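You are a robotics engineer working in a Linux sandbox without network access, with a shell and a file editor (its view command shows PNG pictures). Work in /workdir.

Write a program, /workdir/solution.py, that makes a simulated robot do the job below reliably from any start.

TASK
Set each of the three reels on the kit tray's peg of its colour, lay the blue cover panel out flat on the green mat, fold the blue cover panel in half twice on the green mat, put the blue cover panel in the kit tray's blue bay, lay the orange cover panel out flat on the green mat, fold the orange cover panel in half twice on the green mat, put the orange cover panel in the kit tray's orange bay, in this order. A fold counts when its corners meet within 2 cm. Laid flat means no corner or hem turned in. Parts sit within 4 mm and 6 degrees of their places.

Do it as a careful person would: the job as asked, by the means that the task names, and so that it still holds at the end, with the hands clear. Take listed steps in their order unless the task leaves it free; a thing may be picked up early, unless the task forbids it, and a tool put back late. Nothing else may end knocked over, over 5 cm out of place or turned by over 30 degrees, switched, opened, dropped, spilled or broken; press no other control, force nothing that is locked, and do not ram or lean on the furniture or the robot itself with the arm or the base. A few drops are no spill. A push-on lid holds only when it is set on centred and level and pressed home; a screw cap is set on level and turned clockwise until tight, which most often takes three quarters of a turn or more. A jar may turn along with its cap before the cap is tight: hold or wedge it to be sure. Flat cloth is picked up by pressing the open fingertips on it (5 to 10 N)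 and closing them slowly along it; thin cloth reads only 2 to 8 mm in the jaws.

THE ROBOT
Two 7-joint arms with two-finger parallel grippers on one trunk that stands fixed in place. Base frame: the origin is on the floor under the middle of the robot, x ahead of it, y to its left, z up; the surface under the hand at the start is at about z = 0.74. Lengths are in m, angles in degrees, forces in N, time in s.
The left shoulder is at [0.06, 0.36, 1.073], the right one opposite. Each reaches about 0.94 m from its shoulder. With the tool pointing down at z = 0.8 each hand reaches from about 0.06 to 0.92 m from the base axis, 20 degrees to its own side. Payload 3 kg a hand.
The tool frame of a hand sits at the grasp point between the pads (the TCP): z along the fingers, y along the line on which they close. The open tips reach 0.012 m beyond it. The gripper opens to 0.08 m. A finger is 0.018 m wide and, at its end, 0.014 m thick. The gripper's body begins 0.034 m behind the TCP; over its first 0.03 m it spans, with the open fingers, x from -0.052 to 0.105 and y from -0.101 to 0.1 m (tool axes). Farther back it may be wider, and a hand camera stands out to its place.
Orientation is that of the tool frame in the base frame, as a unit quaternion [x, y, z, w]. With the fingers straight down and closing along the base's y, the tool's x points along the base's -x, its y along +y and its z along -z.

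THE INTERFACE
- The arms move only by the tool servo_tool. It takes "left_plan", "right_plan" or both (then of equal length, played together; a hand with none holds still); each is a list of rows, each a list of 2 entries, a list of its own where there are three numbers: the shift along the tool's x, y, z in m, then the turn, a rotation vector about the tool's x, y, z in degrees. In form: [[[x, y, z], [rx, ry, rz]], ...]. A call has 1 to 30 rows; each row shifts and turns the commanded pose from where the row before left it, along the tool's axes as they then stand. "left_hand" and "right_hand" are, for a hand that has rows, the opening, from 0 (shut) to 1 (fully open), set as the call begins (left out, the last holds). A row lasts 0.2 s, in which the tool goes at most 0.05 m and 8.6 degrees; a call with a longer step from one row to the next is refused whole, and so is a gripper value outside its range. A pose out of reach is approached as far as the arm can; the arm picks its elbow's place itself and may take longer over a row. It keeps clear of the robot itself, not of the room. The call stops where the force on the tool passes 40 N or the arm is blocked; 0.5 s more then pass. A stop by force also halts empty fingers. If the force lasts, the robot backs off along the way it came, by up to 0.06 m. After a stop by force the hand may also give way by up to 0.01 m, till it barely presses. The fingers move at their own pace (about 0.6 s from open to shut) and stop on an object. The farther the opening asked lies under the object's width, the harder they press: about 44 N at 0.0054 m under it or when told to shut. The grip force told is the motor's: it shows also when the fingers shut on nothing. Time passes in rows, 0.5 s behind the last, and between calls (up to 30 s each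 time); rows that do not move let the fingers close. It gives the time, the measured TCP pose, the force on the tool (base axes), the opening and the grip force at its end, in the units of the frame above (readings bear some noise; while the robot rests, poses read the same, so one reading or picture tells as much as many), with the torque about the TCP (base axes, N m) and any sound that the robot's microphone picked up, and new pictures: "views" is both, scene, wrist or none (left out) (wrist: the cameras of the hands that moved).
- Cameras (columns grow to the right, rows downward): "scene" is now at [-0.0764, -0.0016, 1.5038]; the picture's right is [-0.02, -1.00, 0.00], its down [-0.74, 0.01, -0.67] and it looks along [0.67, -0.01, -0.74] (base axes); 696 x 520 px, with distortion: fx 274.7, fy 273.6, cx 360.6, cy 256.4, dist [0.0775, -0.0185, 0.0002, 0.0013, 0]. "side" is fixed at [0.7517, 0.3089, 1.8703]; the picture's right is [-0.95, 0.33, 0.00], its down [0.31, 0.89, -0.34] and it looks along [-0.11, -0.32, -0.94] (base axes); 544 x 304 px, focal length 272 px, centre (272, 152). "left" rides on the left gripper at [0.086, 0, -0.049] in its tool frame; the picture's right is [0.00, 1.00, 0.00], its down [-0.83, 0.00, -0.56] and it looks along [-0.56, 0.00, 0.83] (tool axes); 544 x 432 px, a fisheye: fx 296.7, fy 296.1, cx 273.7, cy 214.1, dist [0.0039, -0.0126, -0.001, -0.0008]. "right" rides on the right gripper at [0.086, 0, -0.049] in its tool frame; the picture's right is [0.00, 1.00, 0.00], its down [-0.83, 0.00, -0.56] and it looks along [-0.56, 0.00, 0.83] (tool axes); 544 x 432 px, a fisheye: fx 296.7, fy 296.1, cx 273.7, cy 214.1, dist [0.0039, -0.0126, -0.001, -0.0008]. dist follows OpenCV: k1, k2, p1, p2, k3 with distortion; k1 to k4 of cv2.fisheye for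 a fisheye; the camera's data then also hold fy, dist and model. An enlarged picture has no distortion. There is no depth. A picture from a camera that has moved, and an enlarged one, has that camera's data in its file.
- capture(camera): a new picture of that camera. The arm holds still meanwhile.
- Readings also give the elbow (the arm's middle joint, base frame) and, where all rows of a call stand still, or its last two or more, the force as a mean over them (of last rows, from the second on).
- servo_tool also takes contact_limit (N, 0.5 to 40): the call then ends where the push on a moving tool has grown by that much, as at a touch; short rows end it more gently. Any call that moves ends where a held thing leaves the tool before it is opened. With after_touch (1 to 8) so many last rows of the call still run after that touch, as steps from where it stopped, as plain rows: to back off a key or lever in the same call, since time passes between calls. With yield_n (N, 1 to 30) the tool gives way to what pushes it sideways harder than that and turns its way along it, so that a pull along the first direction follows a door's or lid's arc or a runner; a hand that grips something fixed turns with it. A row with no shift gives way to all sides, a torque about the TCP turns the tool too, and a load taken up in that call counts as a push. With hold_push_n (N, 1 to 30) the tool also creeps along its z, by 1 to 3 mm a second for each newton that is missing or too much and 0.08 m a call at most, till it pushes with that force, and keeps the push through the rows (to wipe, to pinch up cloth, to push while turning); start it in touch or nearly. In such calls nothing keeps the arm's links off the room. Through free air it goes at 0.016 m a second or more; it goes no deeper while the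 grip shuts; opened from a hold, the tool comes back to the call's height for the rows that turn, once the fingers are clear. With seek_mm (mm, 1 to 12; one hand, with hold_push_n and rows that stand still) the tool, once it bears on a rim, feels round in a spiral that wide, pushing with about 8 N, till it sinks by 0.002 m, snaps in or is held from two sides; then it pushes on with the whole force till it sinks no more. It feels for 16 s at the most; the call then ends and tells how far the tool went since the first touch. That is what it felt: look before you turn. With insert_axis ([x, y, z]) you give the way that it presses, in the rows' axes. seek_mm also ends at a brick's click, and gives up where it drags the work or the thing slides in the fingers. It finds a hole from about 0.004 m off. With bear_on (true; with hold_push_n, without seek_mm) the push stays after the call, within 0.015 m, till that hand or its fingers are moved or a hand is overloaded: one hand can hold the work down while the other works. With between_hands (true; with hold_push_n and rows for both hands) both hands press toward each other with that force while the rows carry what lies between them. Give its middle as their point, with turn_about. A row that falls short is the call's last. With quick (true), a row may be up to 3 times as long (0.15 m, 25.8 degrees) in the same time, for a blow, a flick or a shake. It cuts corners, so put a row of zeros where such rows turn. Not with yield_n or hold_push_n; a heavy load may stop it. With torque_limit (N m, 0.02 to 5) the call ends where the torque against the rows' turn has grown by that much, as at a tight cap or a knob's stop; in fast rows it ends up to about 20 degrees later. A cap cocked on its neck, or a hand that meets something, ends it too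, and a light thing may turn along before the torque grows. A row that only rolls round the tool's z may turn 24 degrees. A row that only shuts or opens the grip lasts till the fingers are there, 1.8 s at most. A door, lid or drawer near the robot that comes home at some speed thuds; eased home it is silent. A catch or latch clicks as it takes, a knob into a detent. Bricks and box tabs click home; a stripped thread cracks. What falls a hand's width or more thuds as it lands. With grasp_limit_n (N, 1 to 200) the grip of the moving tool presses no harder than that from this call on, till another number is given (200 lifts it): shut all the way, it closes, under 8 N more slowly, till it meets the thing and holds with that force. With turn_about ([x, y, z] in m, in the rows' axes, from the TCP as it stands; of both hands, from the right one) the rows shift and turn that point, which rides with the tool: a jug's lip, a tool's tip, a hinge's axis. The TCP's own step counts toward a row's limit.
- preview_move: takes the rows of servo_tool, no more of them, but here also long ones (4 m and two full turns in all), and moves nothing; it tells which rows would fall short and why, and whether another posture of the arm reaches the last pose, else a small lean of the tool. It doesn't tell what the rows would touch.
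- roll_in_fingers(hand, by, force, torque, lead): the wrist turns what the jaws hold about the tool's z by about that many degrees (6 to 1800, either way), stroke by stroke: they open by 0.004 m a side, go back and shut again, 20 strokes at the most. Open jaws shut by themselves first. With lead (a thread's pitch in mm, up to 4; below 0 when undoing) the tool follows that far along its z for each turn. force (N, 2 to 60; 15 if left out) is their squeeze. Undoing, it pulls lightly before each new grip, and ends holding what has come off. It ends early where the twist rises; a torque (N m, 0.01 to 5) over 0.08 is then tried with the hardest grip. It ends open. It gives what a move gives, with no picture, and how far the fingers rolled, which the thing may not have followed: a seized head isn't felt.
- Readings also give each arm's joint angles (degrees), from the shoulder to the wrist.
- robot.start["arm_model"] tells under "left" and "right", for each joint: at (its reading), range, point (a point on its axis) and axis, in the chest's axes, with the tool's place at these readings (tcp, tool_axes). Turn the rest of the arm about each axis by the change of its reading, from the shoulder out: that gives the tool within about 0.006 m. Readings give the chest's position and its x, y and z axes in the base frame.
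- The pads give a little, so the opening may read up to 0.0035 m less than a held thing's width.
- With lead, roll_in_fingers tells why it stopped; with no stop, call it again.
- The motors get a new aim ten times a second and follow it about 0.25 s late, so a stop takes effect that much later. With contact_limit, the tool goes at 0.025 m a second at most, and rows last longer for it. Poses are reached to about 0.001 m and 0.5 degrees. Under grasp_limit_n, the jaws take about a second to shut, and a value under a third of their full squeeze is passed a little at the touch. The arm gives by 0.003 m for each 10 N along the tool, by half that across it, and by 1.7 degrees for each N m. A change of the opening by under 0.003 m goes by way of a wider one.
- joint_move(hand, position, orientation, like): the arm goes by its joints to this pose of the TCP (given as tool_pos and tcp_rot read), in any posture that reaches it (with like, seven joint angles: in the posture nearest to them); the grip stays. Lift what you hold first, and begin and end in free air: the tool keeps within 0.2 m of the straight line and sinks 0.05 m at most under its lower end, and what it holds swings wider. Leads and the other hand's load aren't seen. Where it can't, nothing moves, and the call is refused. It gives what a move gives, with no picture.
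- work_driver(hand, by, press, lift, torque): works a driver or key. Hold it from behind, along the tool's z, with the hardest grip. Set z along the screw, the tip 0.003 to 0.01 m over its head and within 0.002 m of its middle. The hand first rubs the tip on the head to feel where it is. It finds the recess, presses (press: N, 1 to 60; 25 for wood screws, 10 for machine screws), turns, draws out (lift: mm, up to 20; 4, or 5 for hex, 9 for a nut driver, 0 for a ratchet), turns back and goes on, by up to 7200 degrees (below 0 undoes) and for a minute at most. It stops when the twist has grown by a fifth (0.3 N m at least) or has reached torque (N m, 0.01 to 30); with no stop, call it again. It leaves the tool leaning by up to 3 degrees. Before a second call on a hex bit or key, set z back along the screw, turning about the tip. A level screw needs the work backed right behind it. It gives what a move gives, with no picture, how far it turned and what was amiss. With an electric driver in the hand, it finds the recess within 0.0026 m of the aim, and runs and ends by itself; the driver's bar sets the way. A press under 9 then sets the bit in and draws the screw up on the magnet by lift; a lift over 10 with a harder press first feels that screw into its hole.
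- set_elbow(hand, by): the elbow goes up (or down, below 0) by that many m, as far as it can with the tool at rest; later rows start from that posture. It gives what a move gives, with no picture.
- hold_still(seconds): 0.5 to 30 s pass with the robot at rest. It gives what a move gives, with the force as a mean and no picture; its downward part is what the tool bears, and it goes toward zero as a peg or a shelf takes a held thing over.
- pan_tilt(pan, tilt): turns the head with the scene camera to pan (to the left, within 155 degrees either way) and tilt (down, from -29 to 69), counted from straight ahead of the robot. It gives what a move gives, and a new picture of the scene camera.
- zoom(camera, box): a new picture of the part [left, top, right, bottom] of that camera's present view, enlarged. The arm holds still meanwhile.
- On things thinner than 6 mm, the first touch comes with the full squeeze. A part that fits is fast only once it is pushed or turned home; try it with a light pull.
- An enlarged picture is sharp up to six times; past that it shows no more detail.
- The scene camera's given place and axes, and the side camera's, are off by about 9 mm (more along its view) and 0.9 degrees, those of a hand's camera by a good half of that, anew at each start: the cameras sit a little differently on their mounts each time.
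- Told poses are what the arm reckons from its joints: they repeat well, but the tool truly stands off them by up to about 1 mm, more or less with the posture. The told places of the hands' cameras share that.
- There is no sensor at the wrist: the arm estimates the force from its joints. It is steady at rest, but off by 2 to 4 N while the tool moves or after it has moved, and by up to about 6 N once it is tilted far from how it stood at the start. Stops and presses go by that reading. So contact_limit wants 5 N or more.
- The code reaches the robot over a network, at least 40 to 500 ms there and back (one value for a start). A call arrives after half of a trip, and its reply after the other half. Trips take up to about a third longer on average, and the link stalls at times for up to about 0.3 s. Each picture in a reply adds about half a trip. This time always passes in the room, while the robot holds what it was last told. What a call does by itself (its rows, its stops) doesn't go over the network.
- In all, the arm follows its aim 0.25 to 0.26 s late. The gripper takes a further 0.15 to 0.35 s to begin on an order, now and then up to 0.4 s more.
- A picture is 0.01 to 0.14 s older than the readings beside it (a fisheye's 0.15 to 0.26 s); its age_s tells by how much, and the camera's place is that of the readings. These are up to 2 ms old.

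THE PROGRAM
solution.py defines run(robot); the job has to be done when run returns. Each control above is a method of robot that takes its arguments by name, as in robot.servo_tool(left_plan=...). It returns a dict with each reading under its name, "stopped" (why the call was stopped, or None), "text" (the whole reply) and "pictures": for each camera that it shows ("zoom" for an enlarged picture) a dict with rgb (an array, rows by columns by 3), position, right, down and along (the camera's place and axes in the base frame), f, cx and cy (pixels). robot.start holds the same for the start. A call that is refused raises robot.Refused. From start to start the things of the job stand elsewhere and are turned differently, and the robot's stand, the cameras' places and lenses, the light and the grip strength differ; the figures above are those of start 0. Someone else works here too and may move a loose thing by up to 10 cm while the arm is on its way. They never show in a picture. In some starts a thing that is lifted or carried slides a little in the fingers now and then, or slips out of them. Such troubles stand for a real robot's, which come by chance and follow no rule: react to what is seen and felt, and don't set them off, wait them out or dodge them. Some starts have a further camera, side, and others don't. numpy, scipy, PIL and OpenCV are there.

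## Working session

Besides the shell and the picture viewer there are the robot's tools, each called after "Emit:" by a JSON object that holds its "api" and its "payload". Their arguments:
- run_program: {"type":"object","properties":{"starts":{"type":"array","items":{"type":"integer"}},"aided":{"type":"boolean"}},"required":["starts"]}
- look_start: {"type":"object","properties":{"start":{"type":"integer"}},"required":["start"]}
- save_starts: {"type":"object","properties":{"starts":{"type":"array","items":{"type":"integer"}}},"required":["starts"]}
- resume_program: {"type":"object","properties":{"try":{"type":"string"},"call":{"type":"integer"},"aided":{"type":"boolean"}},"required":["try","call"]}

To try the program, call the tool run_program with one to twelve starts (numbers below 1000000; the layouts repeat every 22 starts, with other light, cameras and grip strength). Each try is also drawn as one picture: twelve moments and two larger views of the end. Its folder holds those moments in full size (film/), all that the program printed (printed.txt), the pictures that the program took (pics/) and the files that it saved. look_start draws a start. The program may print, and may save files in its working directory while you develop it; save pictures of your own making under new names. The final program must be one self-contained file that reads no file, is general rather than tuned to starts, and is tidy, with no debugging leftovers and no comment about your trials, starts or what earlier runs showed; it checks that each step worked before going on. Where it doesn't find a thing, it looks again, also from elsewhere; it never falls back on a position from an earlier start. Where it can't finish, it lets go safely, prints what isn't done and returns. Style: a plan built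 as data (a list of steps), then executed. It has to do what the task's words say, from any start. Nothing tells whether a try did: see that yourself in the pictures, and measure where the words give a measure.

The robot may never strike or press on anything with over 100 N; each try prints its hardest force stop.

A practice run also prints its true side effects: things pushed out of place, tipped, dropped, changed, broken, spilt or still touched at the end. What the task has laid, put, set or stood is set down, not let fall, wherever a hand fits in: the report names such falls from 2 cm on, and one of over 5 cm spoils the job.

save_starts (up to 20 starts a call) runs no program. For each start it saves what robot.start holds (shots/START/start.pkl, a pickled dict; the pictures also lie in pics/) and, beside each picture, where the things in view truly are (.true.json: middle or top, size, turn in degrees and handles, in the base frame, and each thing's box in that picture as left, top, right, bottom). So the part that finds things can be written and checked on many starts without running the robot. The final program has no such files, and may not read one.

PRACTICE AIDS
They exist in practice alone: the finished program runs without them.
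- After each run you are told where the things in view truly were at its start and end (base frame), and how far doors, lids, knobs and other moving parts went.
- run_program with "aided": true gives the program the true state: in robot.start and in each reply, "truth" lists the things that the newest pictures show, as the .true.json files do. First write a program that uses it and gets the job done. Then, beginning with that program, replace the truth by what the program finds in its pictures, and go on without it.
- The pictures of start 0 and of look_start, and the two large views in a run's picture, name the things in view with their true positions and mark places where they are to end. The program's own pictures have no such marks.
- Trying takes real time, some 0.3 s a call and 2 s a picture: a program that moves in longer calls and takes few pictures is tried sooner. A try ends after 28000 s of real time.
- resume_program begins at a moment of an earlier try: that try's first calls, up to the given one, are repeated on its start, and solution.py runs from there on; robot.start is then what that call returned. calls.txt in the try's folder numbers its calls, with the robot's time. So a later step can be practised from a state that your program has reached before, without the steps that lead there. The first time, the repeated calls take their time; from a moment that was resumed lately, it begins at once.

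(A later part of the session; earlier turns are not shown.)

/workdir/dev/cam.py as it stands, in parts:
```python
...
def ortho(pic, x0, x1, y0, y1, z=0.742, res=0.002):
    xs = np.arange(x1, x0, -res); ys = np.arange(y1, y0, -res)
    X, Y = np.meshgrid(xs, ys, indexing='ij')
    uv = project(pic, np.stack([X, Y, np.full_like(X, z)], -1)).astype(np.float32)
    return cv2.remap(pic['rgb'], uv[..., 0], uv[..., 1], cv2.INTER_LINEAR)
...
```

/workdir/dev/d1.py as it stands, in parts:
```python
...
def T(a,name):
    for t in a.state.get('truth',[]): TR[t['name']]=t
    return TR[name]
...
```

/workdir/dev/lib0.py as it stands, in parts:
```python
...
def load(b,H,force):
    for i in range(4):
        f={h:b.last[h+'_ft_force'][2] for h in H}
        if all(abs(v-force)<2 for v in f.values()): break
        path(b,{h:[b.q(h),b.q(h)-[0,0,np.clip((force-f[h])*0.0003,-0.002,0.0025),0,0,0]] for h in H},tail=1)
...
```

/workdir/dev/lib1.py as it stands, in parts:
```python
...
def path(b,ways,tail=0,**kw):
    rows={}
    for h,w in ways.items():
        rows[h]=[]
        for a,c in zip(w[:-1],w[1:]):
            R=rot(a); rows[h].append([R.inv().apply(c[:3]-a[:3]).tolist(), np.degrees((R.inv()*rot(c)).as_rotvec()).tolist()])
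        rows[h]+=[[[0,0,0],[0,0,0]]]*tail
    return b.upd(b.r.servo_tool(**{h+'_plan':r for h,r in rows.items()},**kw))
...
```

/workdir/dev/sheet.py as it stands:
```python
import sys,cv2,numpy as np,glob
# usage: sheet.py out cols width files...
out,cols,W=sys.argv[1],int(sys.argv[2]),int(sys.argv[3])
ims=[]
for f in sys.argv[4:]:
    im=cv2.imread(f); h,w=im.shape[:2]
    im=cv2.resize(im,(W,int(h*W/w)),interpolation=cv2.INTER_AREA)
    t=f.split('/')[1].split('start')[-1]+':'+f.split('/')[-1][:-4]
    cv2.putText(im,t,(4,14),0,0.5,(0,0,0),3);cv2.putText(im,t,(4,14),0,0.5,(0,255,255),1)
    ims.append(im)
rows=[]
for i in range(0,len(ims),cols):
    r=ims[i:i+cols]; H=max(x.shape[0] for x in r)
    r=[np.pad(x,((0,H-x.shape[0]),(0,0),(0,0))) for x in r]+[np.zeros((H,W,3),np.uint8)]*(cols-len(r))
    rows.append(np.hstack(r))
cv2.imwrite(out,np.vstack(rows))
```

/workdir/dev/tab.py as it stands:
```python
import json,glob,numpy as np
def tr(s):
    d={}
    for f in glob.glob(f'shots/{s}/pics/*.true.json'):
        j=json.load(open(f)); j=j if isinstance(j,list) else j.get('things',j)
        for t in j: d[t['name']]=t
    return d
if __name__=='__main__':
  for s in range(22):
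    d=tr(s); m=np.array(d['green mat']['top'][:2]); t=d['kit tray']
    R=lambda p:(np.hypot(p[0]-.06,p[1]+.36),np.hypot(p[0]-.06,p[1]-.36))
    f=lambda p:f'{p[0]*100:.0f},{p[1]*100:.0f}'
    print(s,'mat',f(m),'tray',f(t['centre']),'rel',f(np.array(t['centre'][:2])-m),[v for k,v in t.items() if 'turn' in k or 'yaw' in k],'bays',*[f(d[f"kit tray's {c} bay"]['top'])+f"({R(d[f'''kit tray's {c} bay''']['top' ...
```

View /workdir/dev/s.png

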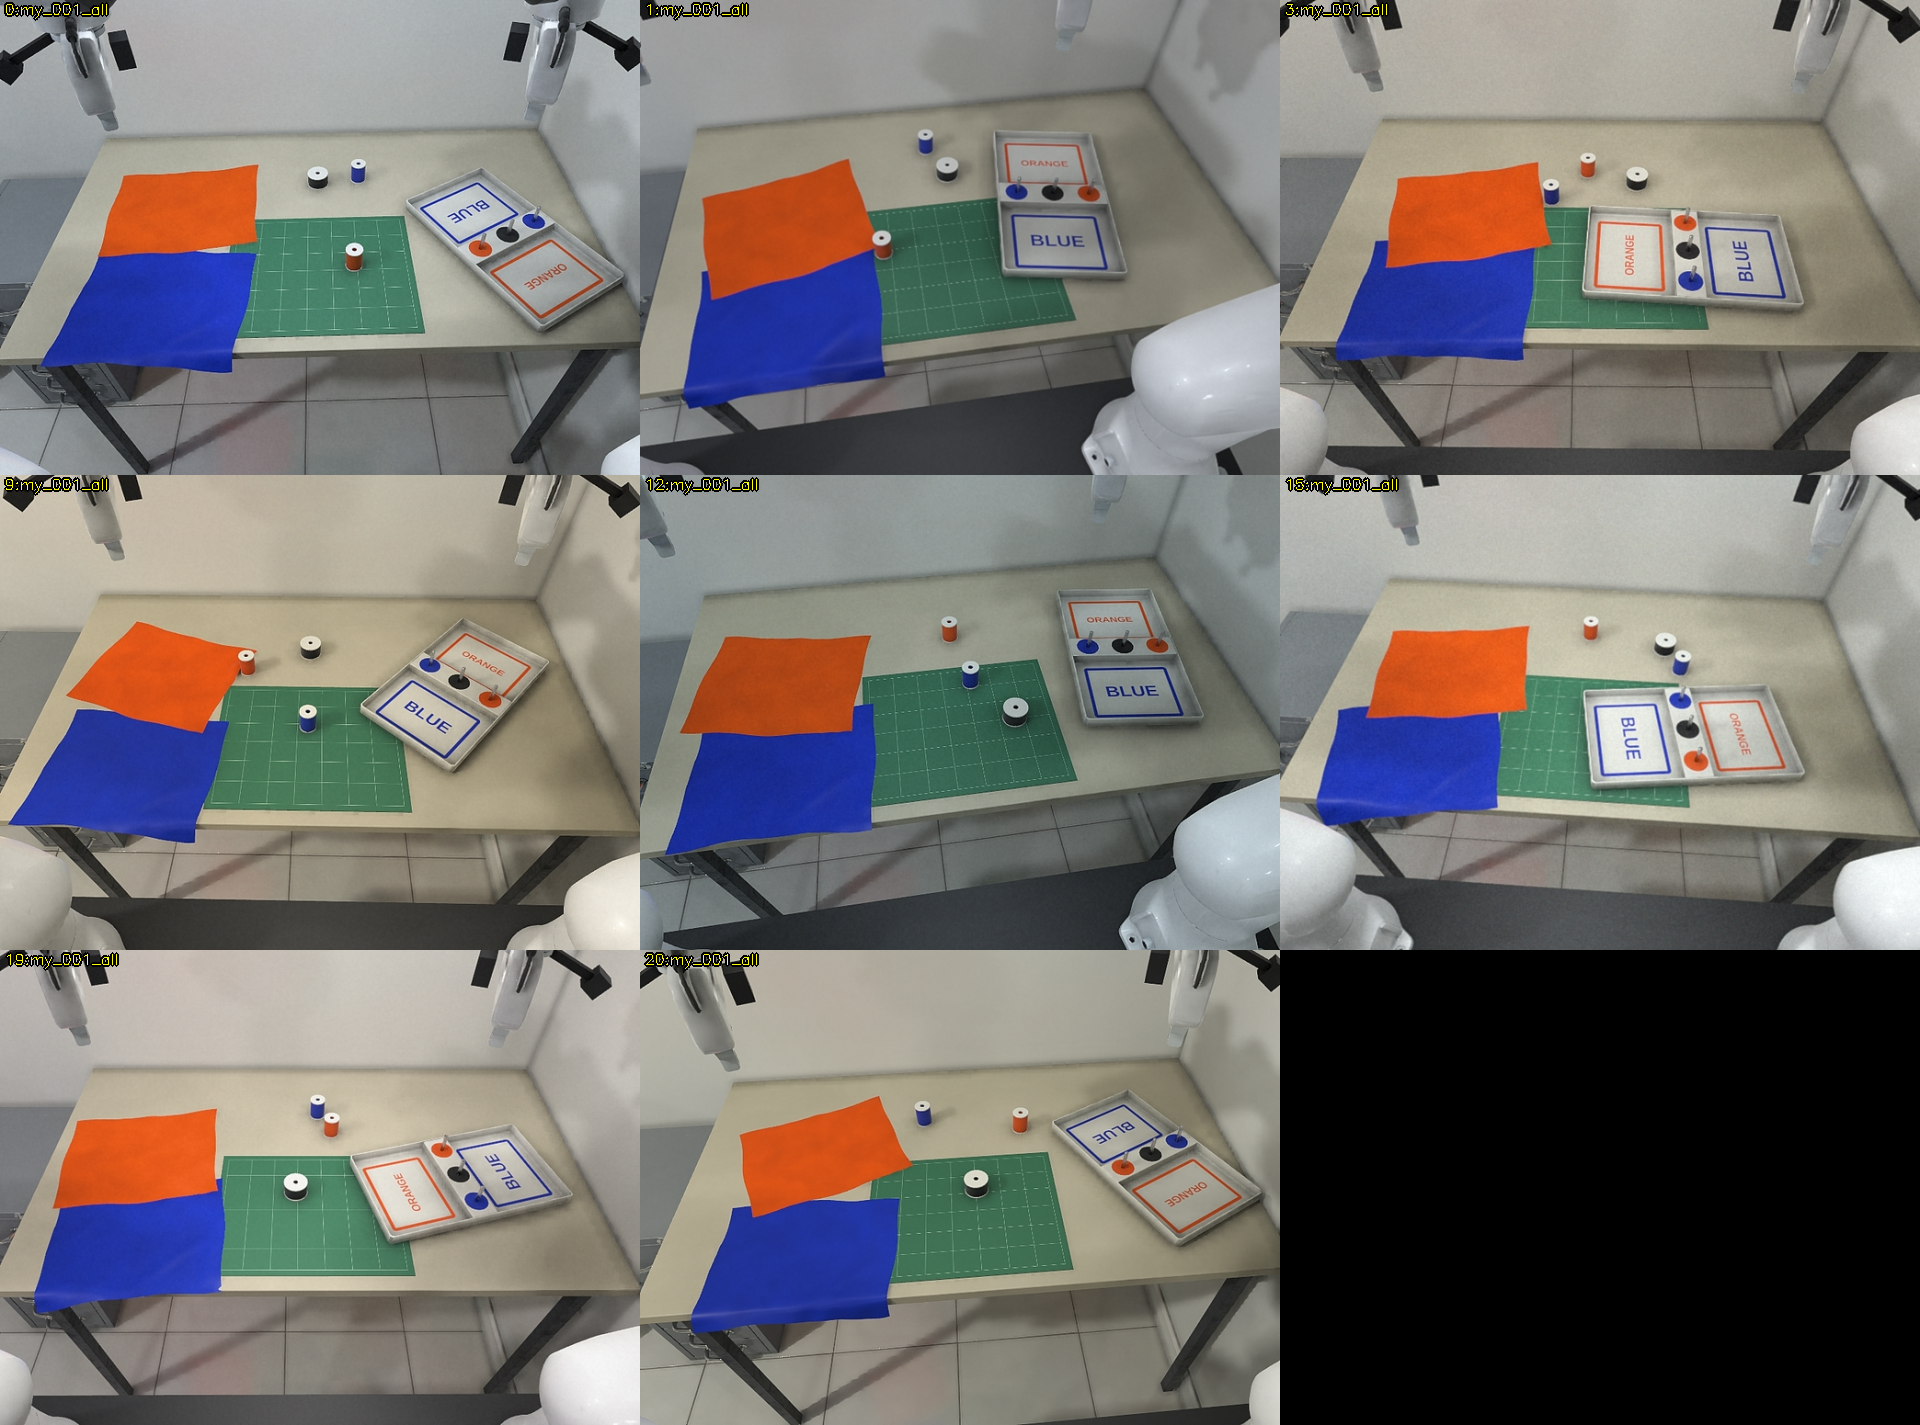

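```bash
cd /workdir && python3 dev/sheet.py dev/s.png 4 480 runs/043_start{0,3,12}/my_00[4-7]_cal.png
```

```text
(no output)
```

View /workdir/dev/s.png

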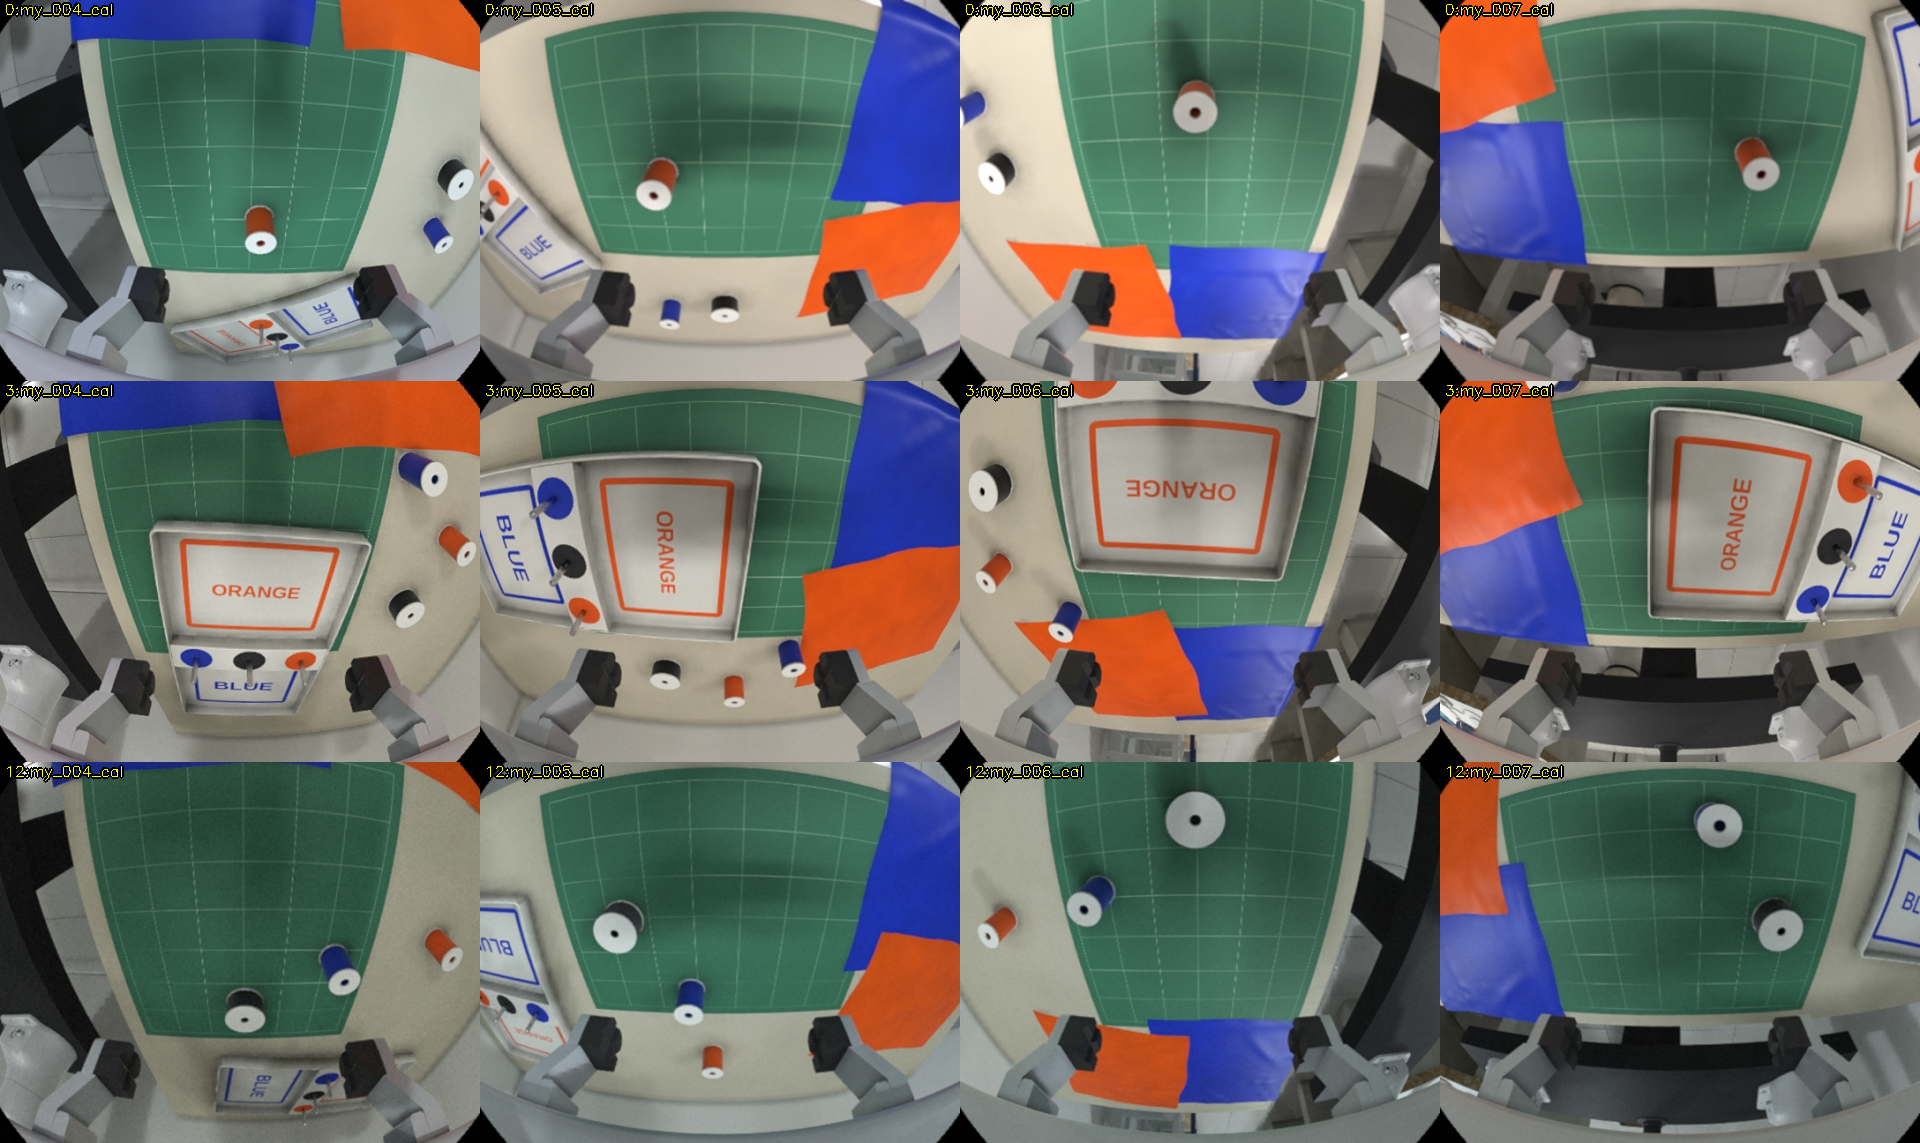

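```bash
cd /workdir && cat > dev/data.py <<'EOF'
import pickle, cv2, numpy as np, glob, json
def log(run):
    L=pickle.load(open(f'runs/{run}/log.pkl','rb')); T={}
    for e in L:
        e['pic']['rgb']=cv2.imread(f'runs/{run}/'+e['file'])[...,::-1].copy()
        for t in e['truth'] or []: T[t['name']]=t
        e['T']=dict(T)
    return L
RUNS=[f'043_start{s}' for s in (0,1,3,9,12,15,19,20)]
EOF
cat > dev/t1.py <<'EOF'
import sys; sys.path.insert(0,'dev')
from data import *; from cam import *
import tab
print({tab.tr(s)['green mat']['yaw'] for s in range(24)}, {tuple(tab.tr(s)['green mat']['size']) for s in range(24)})
ims=[]
for r in ['043_start0','043_start20']:
    L=log(r); m=L[0]['T']['green mat']['top']
    print({k:(v if k!='rgb' else v.shape) for k,v in L[3]['pic'].items()}); print(L[5]['pic'].keys(), L[5]['state'])
    row=[]
    for e in (L[3],L[5],L[7]):
        o=ortho(e['pic'],m[0]-.2,m[0]+.2,m[1]-.23,m[1]+.23,res=0.00075); row.append(o)
    ims.append(np.hstack(row))
cv2.imwrite('dev/s.png',np.vstack(ims)[...,::-1])
EOF
python3 dev/t1.py
```

```text
{-90.0} {(0.39, 0.32)}
{'position': array([-0.0764, -0.0016,  1.5038]), 'right': array([-0.019 , -0.9998,  0.    ]), 'down': array([-0.7399,  0.014 , -0.6726]), 'along': array([ 0.6724, -0.0128, -0.74  ]), 'f': 1371.9, 'cx': 390.6, 'cy': 200.8, 'age_s': 0.097, 'rgb': (517, 696, 3)}
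dict_keys(['position', 'right', 'down', 'along', 'f', 'cx', 'cy', 'fy', 'dist', 'model', 'age_s', 'rgb']) {'left_tool_pos': [0.5295, 0.2902, 1.1707], 'left_tcp_rot': [0.574, 0.819, 0.002, 0.0], 'left_gripper_width': 0.0799, 'right_tool_pos': [0.5379, 0.0162, 0.9499], 'right_tcp_rot': [-0.001, 1.0, 0.001, -0.003], 'right_gripper_width': 0.0799}
{'position': array([-0.0793, -0.0075,  1.5001]), 'right': array([-0.0883, -0.9961,  0.    ]), 'down': array([-0.7648,  0.0678, -0.6407]), 'along': array([ 0.6382, -0.0566, -0.7678]), 'f': 1374.5, 'cx': 453.3, 'cy': 255.6, 'age_s': 0.025, 'rgb': (517, 696, 3)}
dict_keys(['position', 'right', 'down', 'along', 'f', 'cx', 'cy', 'fy', 'dist', 'model', 'age_s', 'rgb']) {'left_tool_pos': [0.5318, 0.2915, 1.1706], 'left_tcp_rot': [0.577, 0.817, 0.001, 0.0], 'left_gripper_width': 0.0799, 'right_tool_pos': [0.5393, 0.015, 0.949], 'right_tcp_rot': [0.0, 1.0, -0.001, -0.002], 'right_gripper_width': 0.0799}
```

View /workdir/dev/s.png

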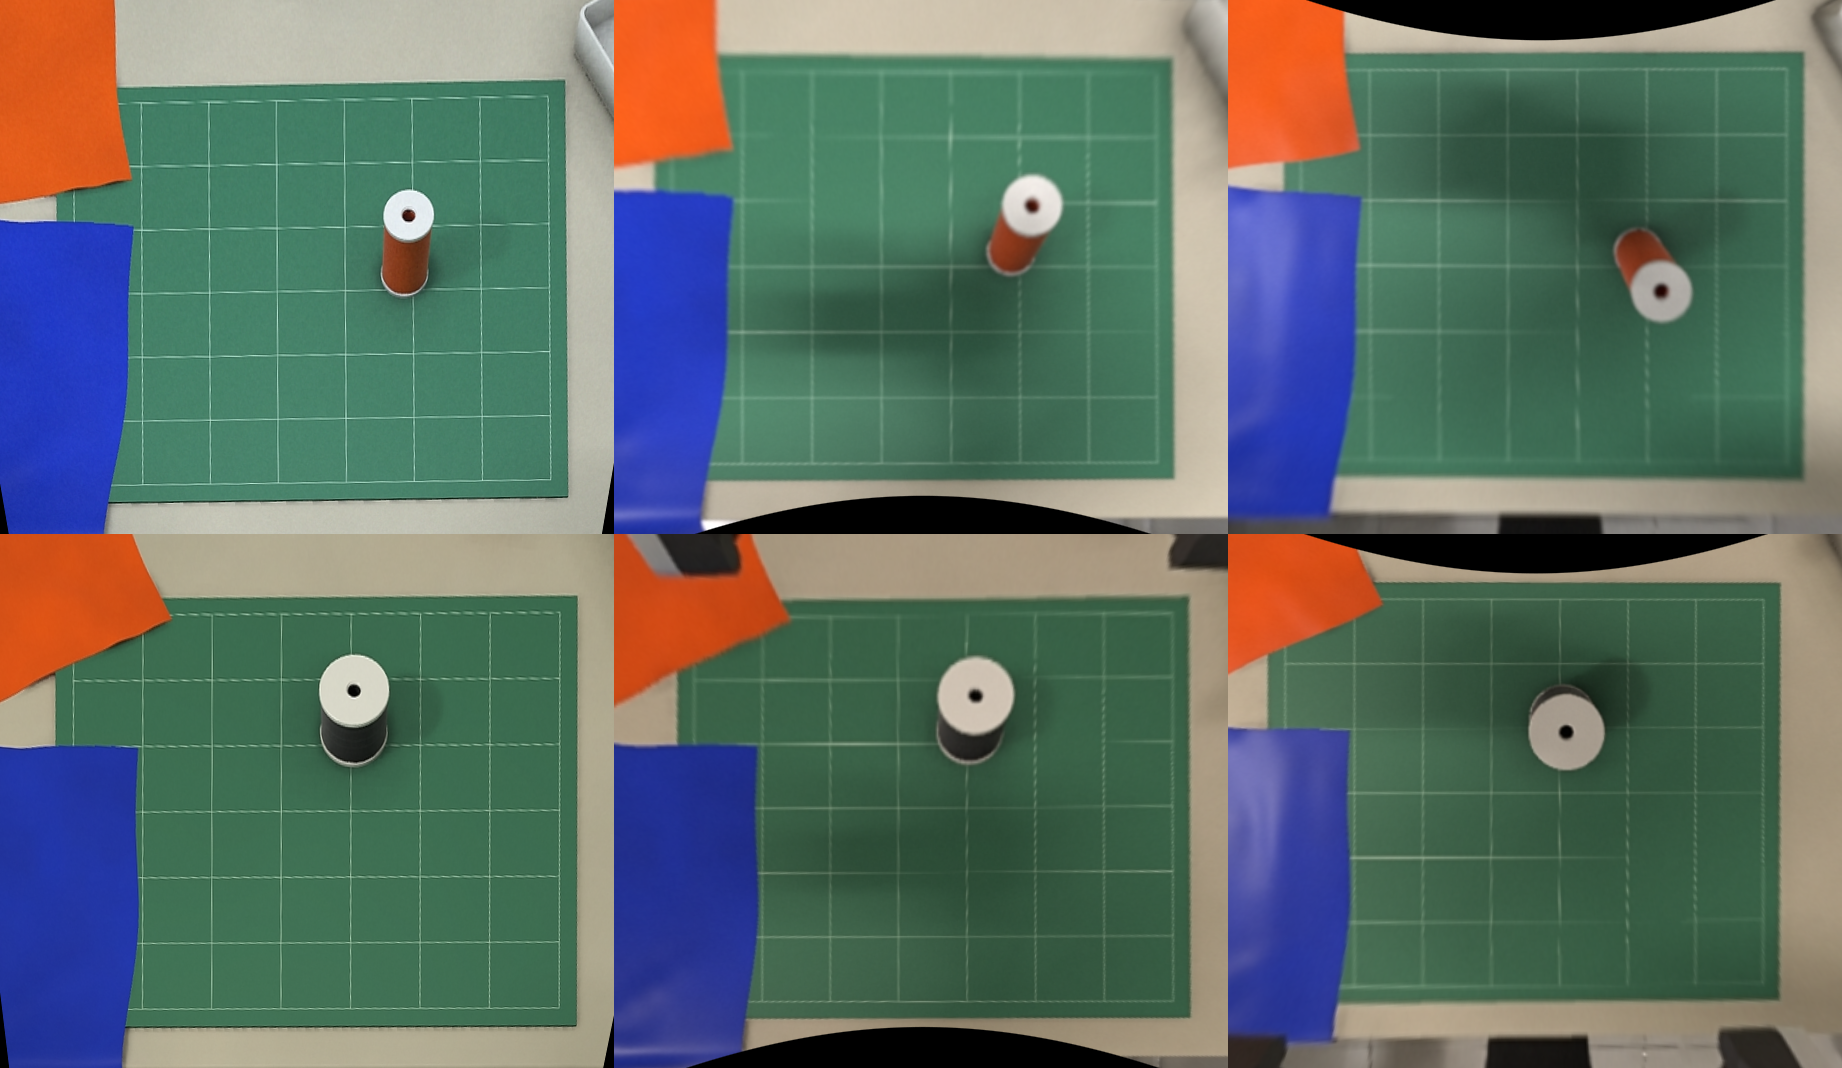

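```bash
cd /workdir && cat runs/043_start20/printed.txt | head -40; ls runs/042_start216/pics runs/042_start18/pics | grep png | tr '\n' ' '; echo; for s in 216 238 260; do grep -E "fold|jog" runs/042_start$s/printed.txt; done
```

```text
held black w 0.0484 off [ 0.0007 -0.0018 -0.012 ] tilt 0
 in [0.0013 0.0007] stopped in row 1 (right hand): the force on the tool changed foot 0.8074 [-0.1, 1.6, 1.3]
 seek stopped in row 3 (right hand): it sank and bears again, or is held from two sides; the commanded pose is now the measured one ['time_s: 29.0', "right joints allow a turn about the tool's z of: [270.0, -120.0]", 'the right tool went since the first touch: [-0.001, -0.0001, -0.0404]', 'stopped in row 3 (right hand): it sank and bears again, or is held from two sides; the commanded pose is now the measured one'] [-3.000e-04  1.200e-03  7.661e-01]
 down stopped in row 1 (right hand): the force foot 0.7661 [1.5, 1.5, 1.8]
 on [0.001 0.    0.766] tilt 0
far orange right 0.81 20.05631932872401 w 0.0357 err [-0.0002  0.0001 -0.0005]
TROUBLE a move was stopped: stopped in row 12 (right hand): the held thing left the tool; the commanded pose is now the measured one
000_left.png 000_right.png 000_scene.png 000_side.png 022_left.png 034_scene.png 049_zoom.png 064_zoom.png 066_left.png 071_zoom.png 080_left.png 082_right.png 089_left.png 092_right.png 094_zoom.png 000_left.png 000_right.png 000_scene.png 000_side.png 024_left.png 035_scene.png 051_zoom.png 065_zoom.png 068_right.png 074_zoom.png 081_left.png 083_right.png 092_left.png 094_right.png 096_zoom.png 
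fold1[40] near -6,8 far -6,-1 ang 1.0 top 13
fold2[59] @382,32 -2,3,1 4,-5,2 -8,-1,1 5,3,0 top 22 MAX 14
jog[-1. -0.][67] @382,32 -2,3,1 4,-5,2 -8,-1,1 5,3,0 top 22 MAX 14
jog[-0.  1.][76] @382,30 -2,3,0 4,-5,1 -8,-1,0 6,3,0 top 20 MAX 14
fold1[40] near -7,4 far -7,-0 ang -0.4 top 13
fold2[59] @379,24 0,1,1 6,-3,2 -9,1,0 2,2,0 top 21 MAX 16
jog[-1.  0.][67] @379,24 0,1,1 6,-3,2 -8,1,0 2,2,0 top 21 MAX 15
fold1[39] near -9,5 far -7,1 ang 0.4 top 12
fold2[59] @384,10 -8,-2,0 -4,-12,0 -2,5,0 13,11,1 top 25 MAX 29
jog[-1. -0.][67] @384,10 -8,-2,0 -4,-12,0 -2,5,0 13,11,1 top 25 MAX 29
jog[-0.  1.][75] @384,10 -8,3,9 -3,-8,7 -3,1,10 13,5,1 top 24 MAX 22
```

```bash
cd /workdir && python3 dev/sheet.py dev/s.png 4 480 runs/042_start216/pics/{049_zoom,064_zoom,066_left,071_zoom,082_right,092_right,094_zoom}.png runs/042_start18/pics/{051_zoom,074_zoom}.png $(ls runs/042_start260/pics/*.png | tail -8 | grep -v left | head -3) ; ls runs/042_start216/pics/*.png
```

```text
runs/042_start216/pics/000_left.png
runs/042_start216/pics/000_right.png
runs/042_start216/pics/000_scene.png
runs/042_start216/pics/000_side.png
runs/042_start216/pics/024_left.png
runs/042_start216/pics/035_scene.png
runs/042_start216/pics/051_zoom.png
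runs/042_start216/pics/065_zoom.png
runs/042_start216/pics/068_right.png
runs/042_start216/pics/074_zoom.png
runs/042_start216/pics/081_left.png
runs/042_start216/pics/083_right.png
runs/042_start216/pics/092_left.png
runs/042_start216/pics/094_right.png
runs/042_start216/pics/096_zoom.png[ WARN:0@0.011] global loadsave.cpp:275 findDecoder imread_('runs/042_start216/pics/049_zoom.png'): can't open/read file: check file path/integrity
Traceback (most recent call last):
  File "/workdir/dev/sheet.py", line 6, in <module>
    im=cv2.imread(f); h,w=im.shape[:2]
                          ^^^^^^^^
AttributeError: 'NoneType' object has no attribute 'shape'
```

View /workdir/dev/s.png

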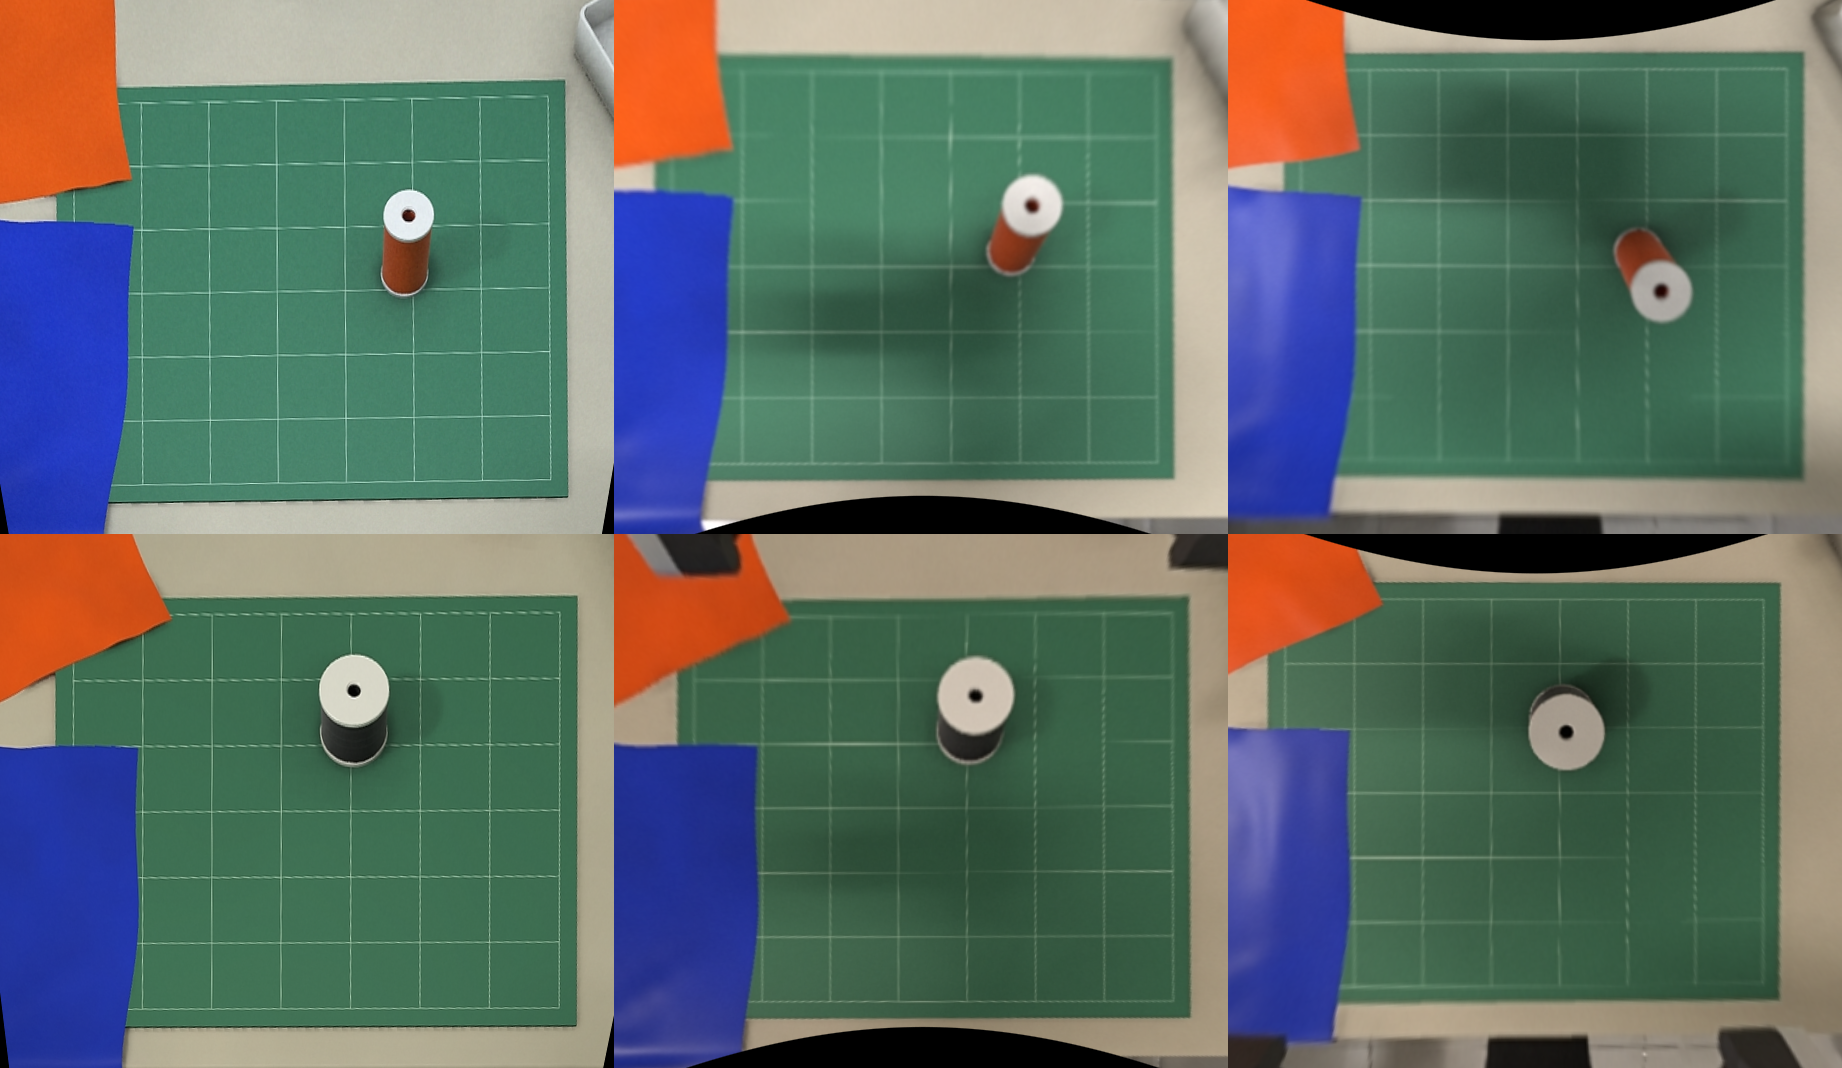

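```bash
cd /workdir && python3 dev/sheet.py dev/s.png 4 480 runs/042_start216/pics/{051_zoom,065_zoom,068_right,074_zoom,083_right,094_right}.png runs/042_start18/pics/{049_zoom,071_zoom}.png $(ls runs/042_start260/pics/*.png | tail -9 | grep -v left | head -4)
```

```text
(no output)
```

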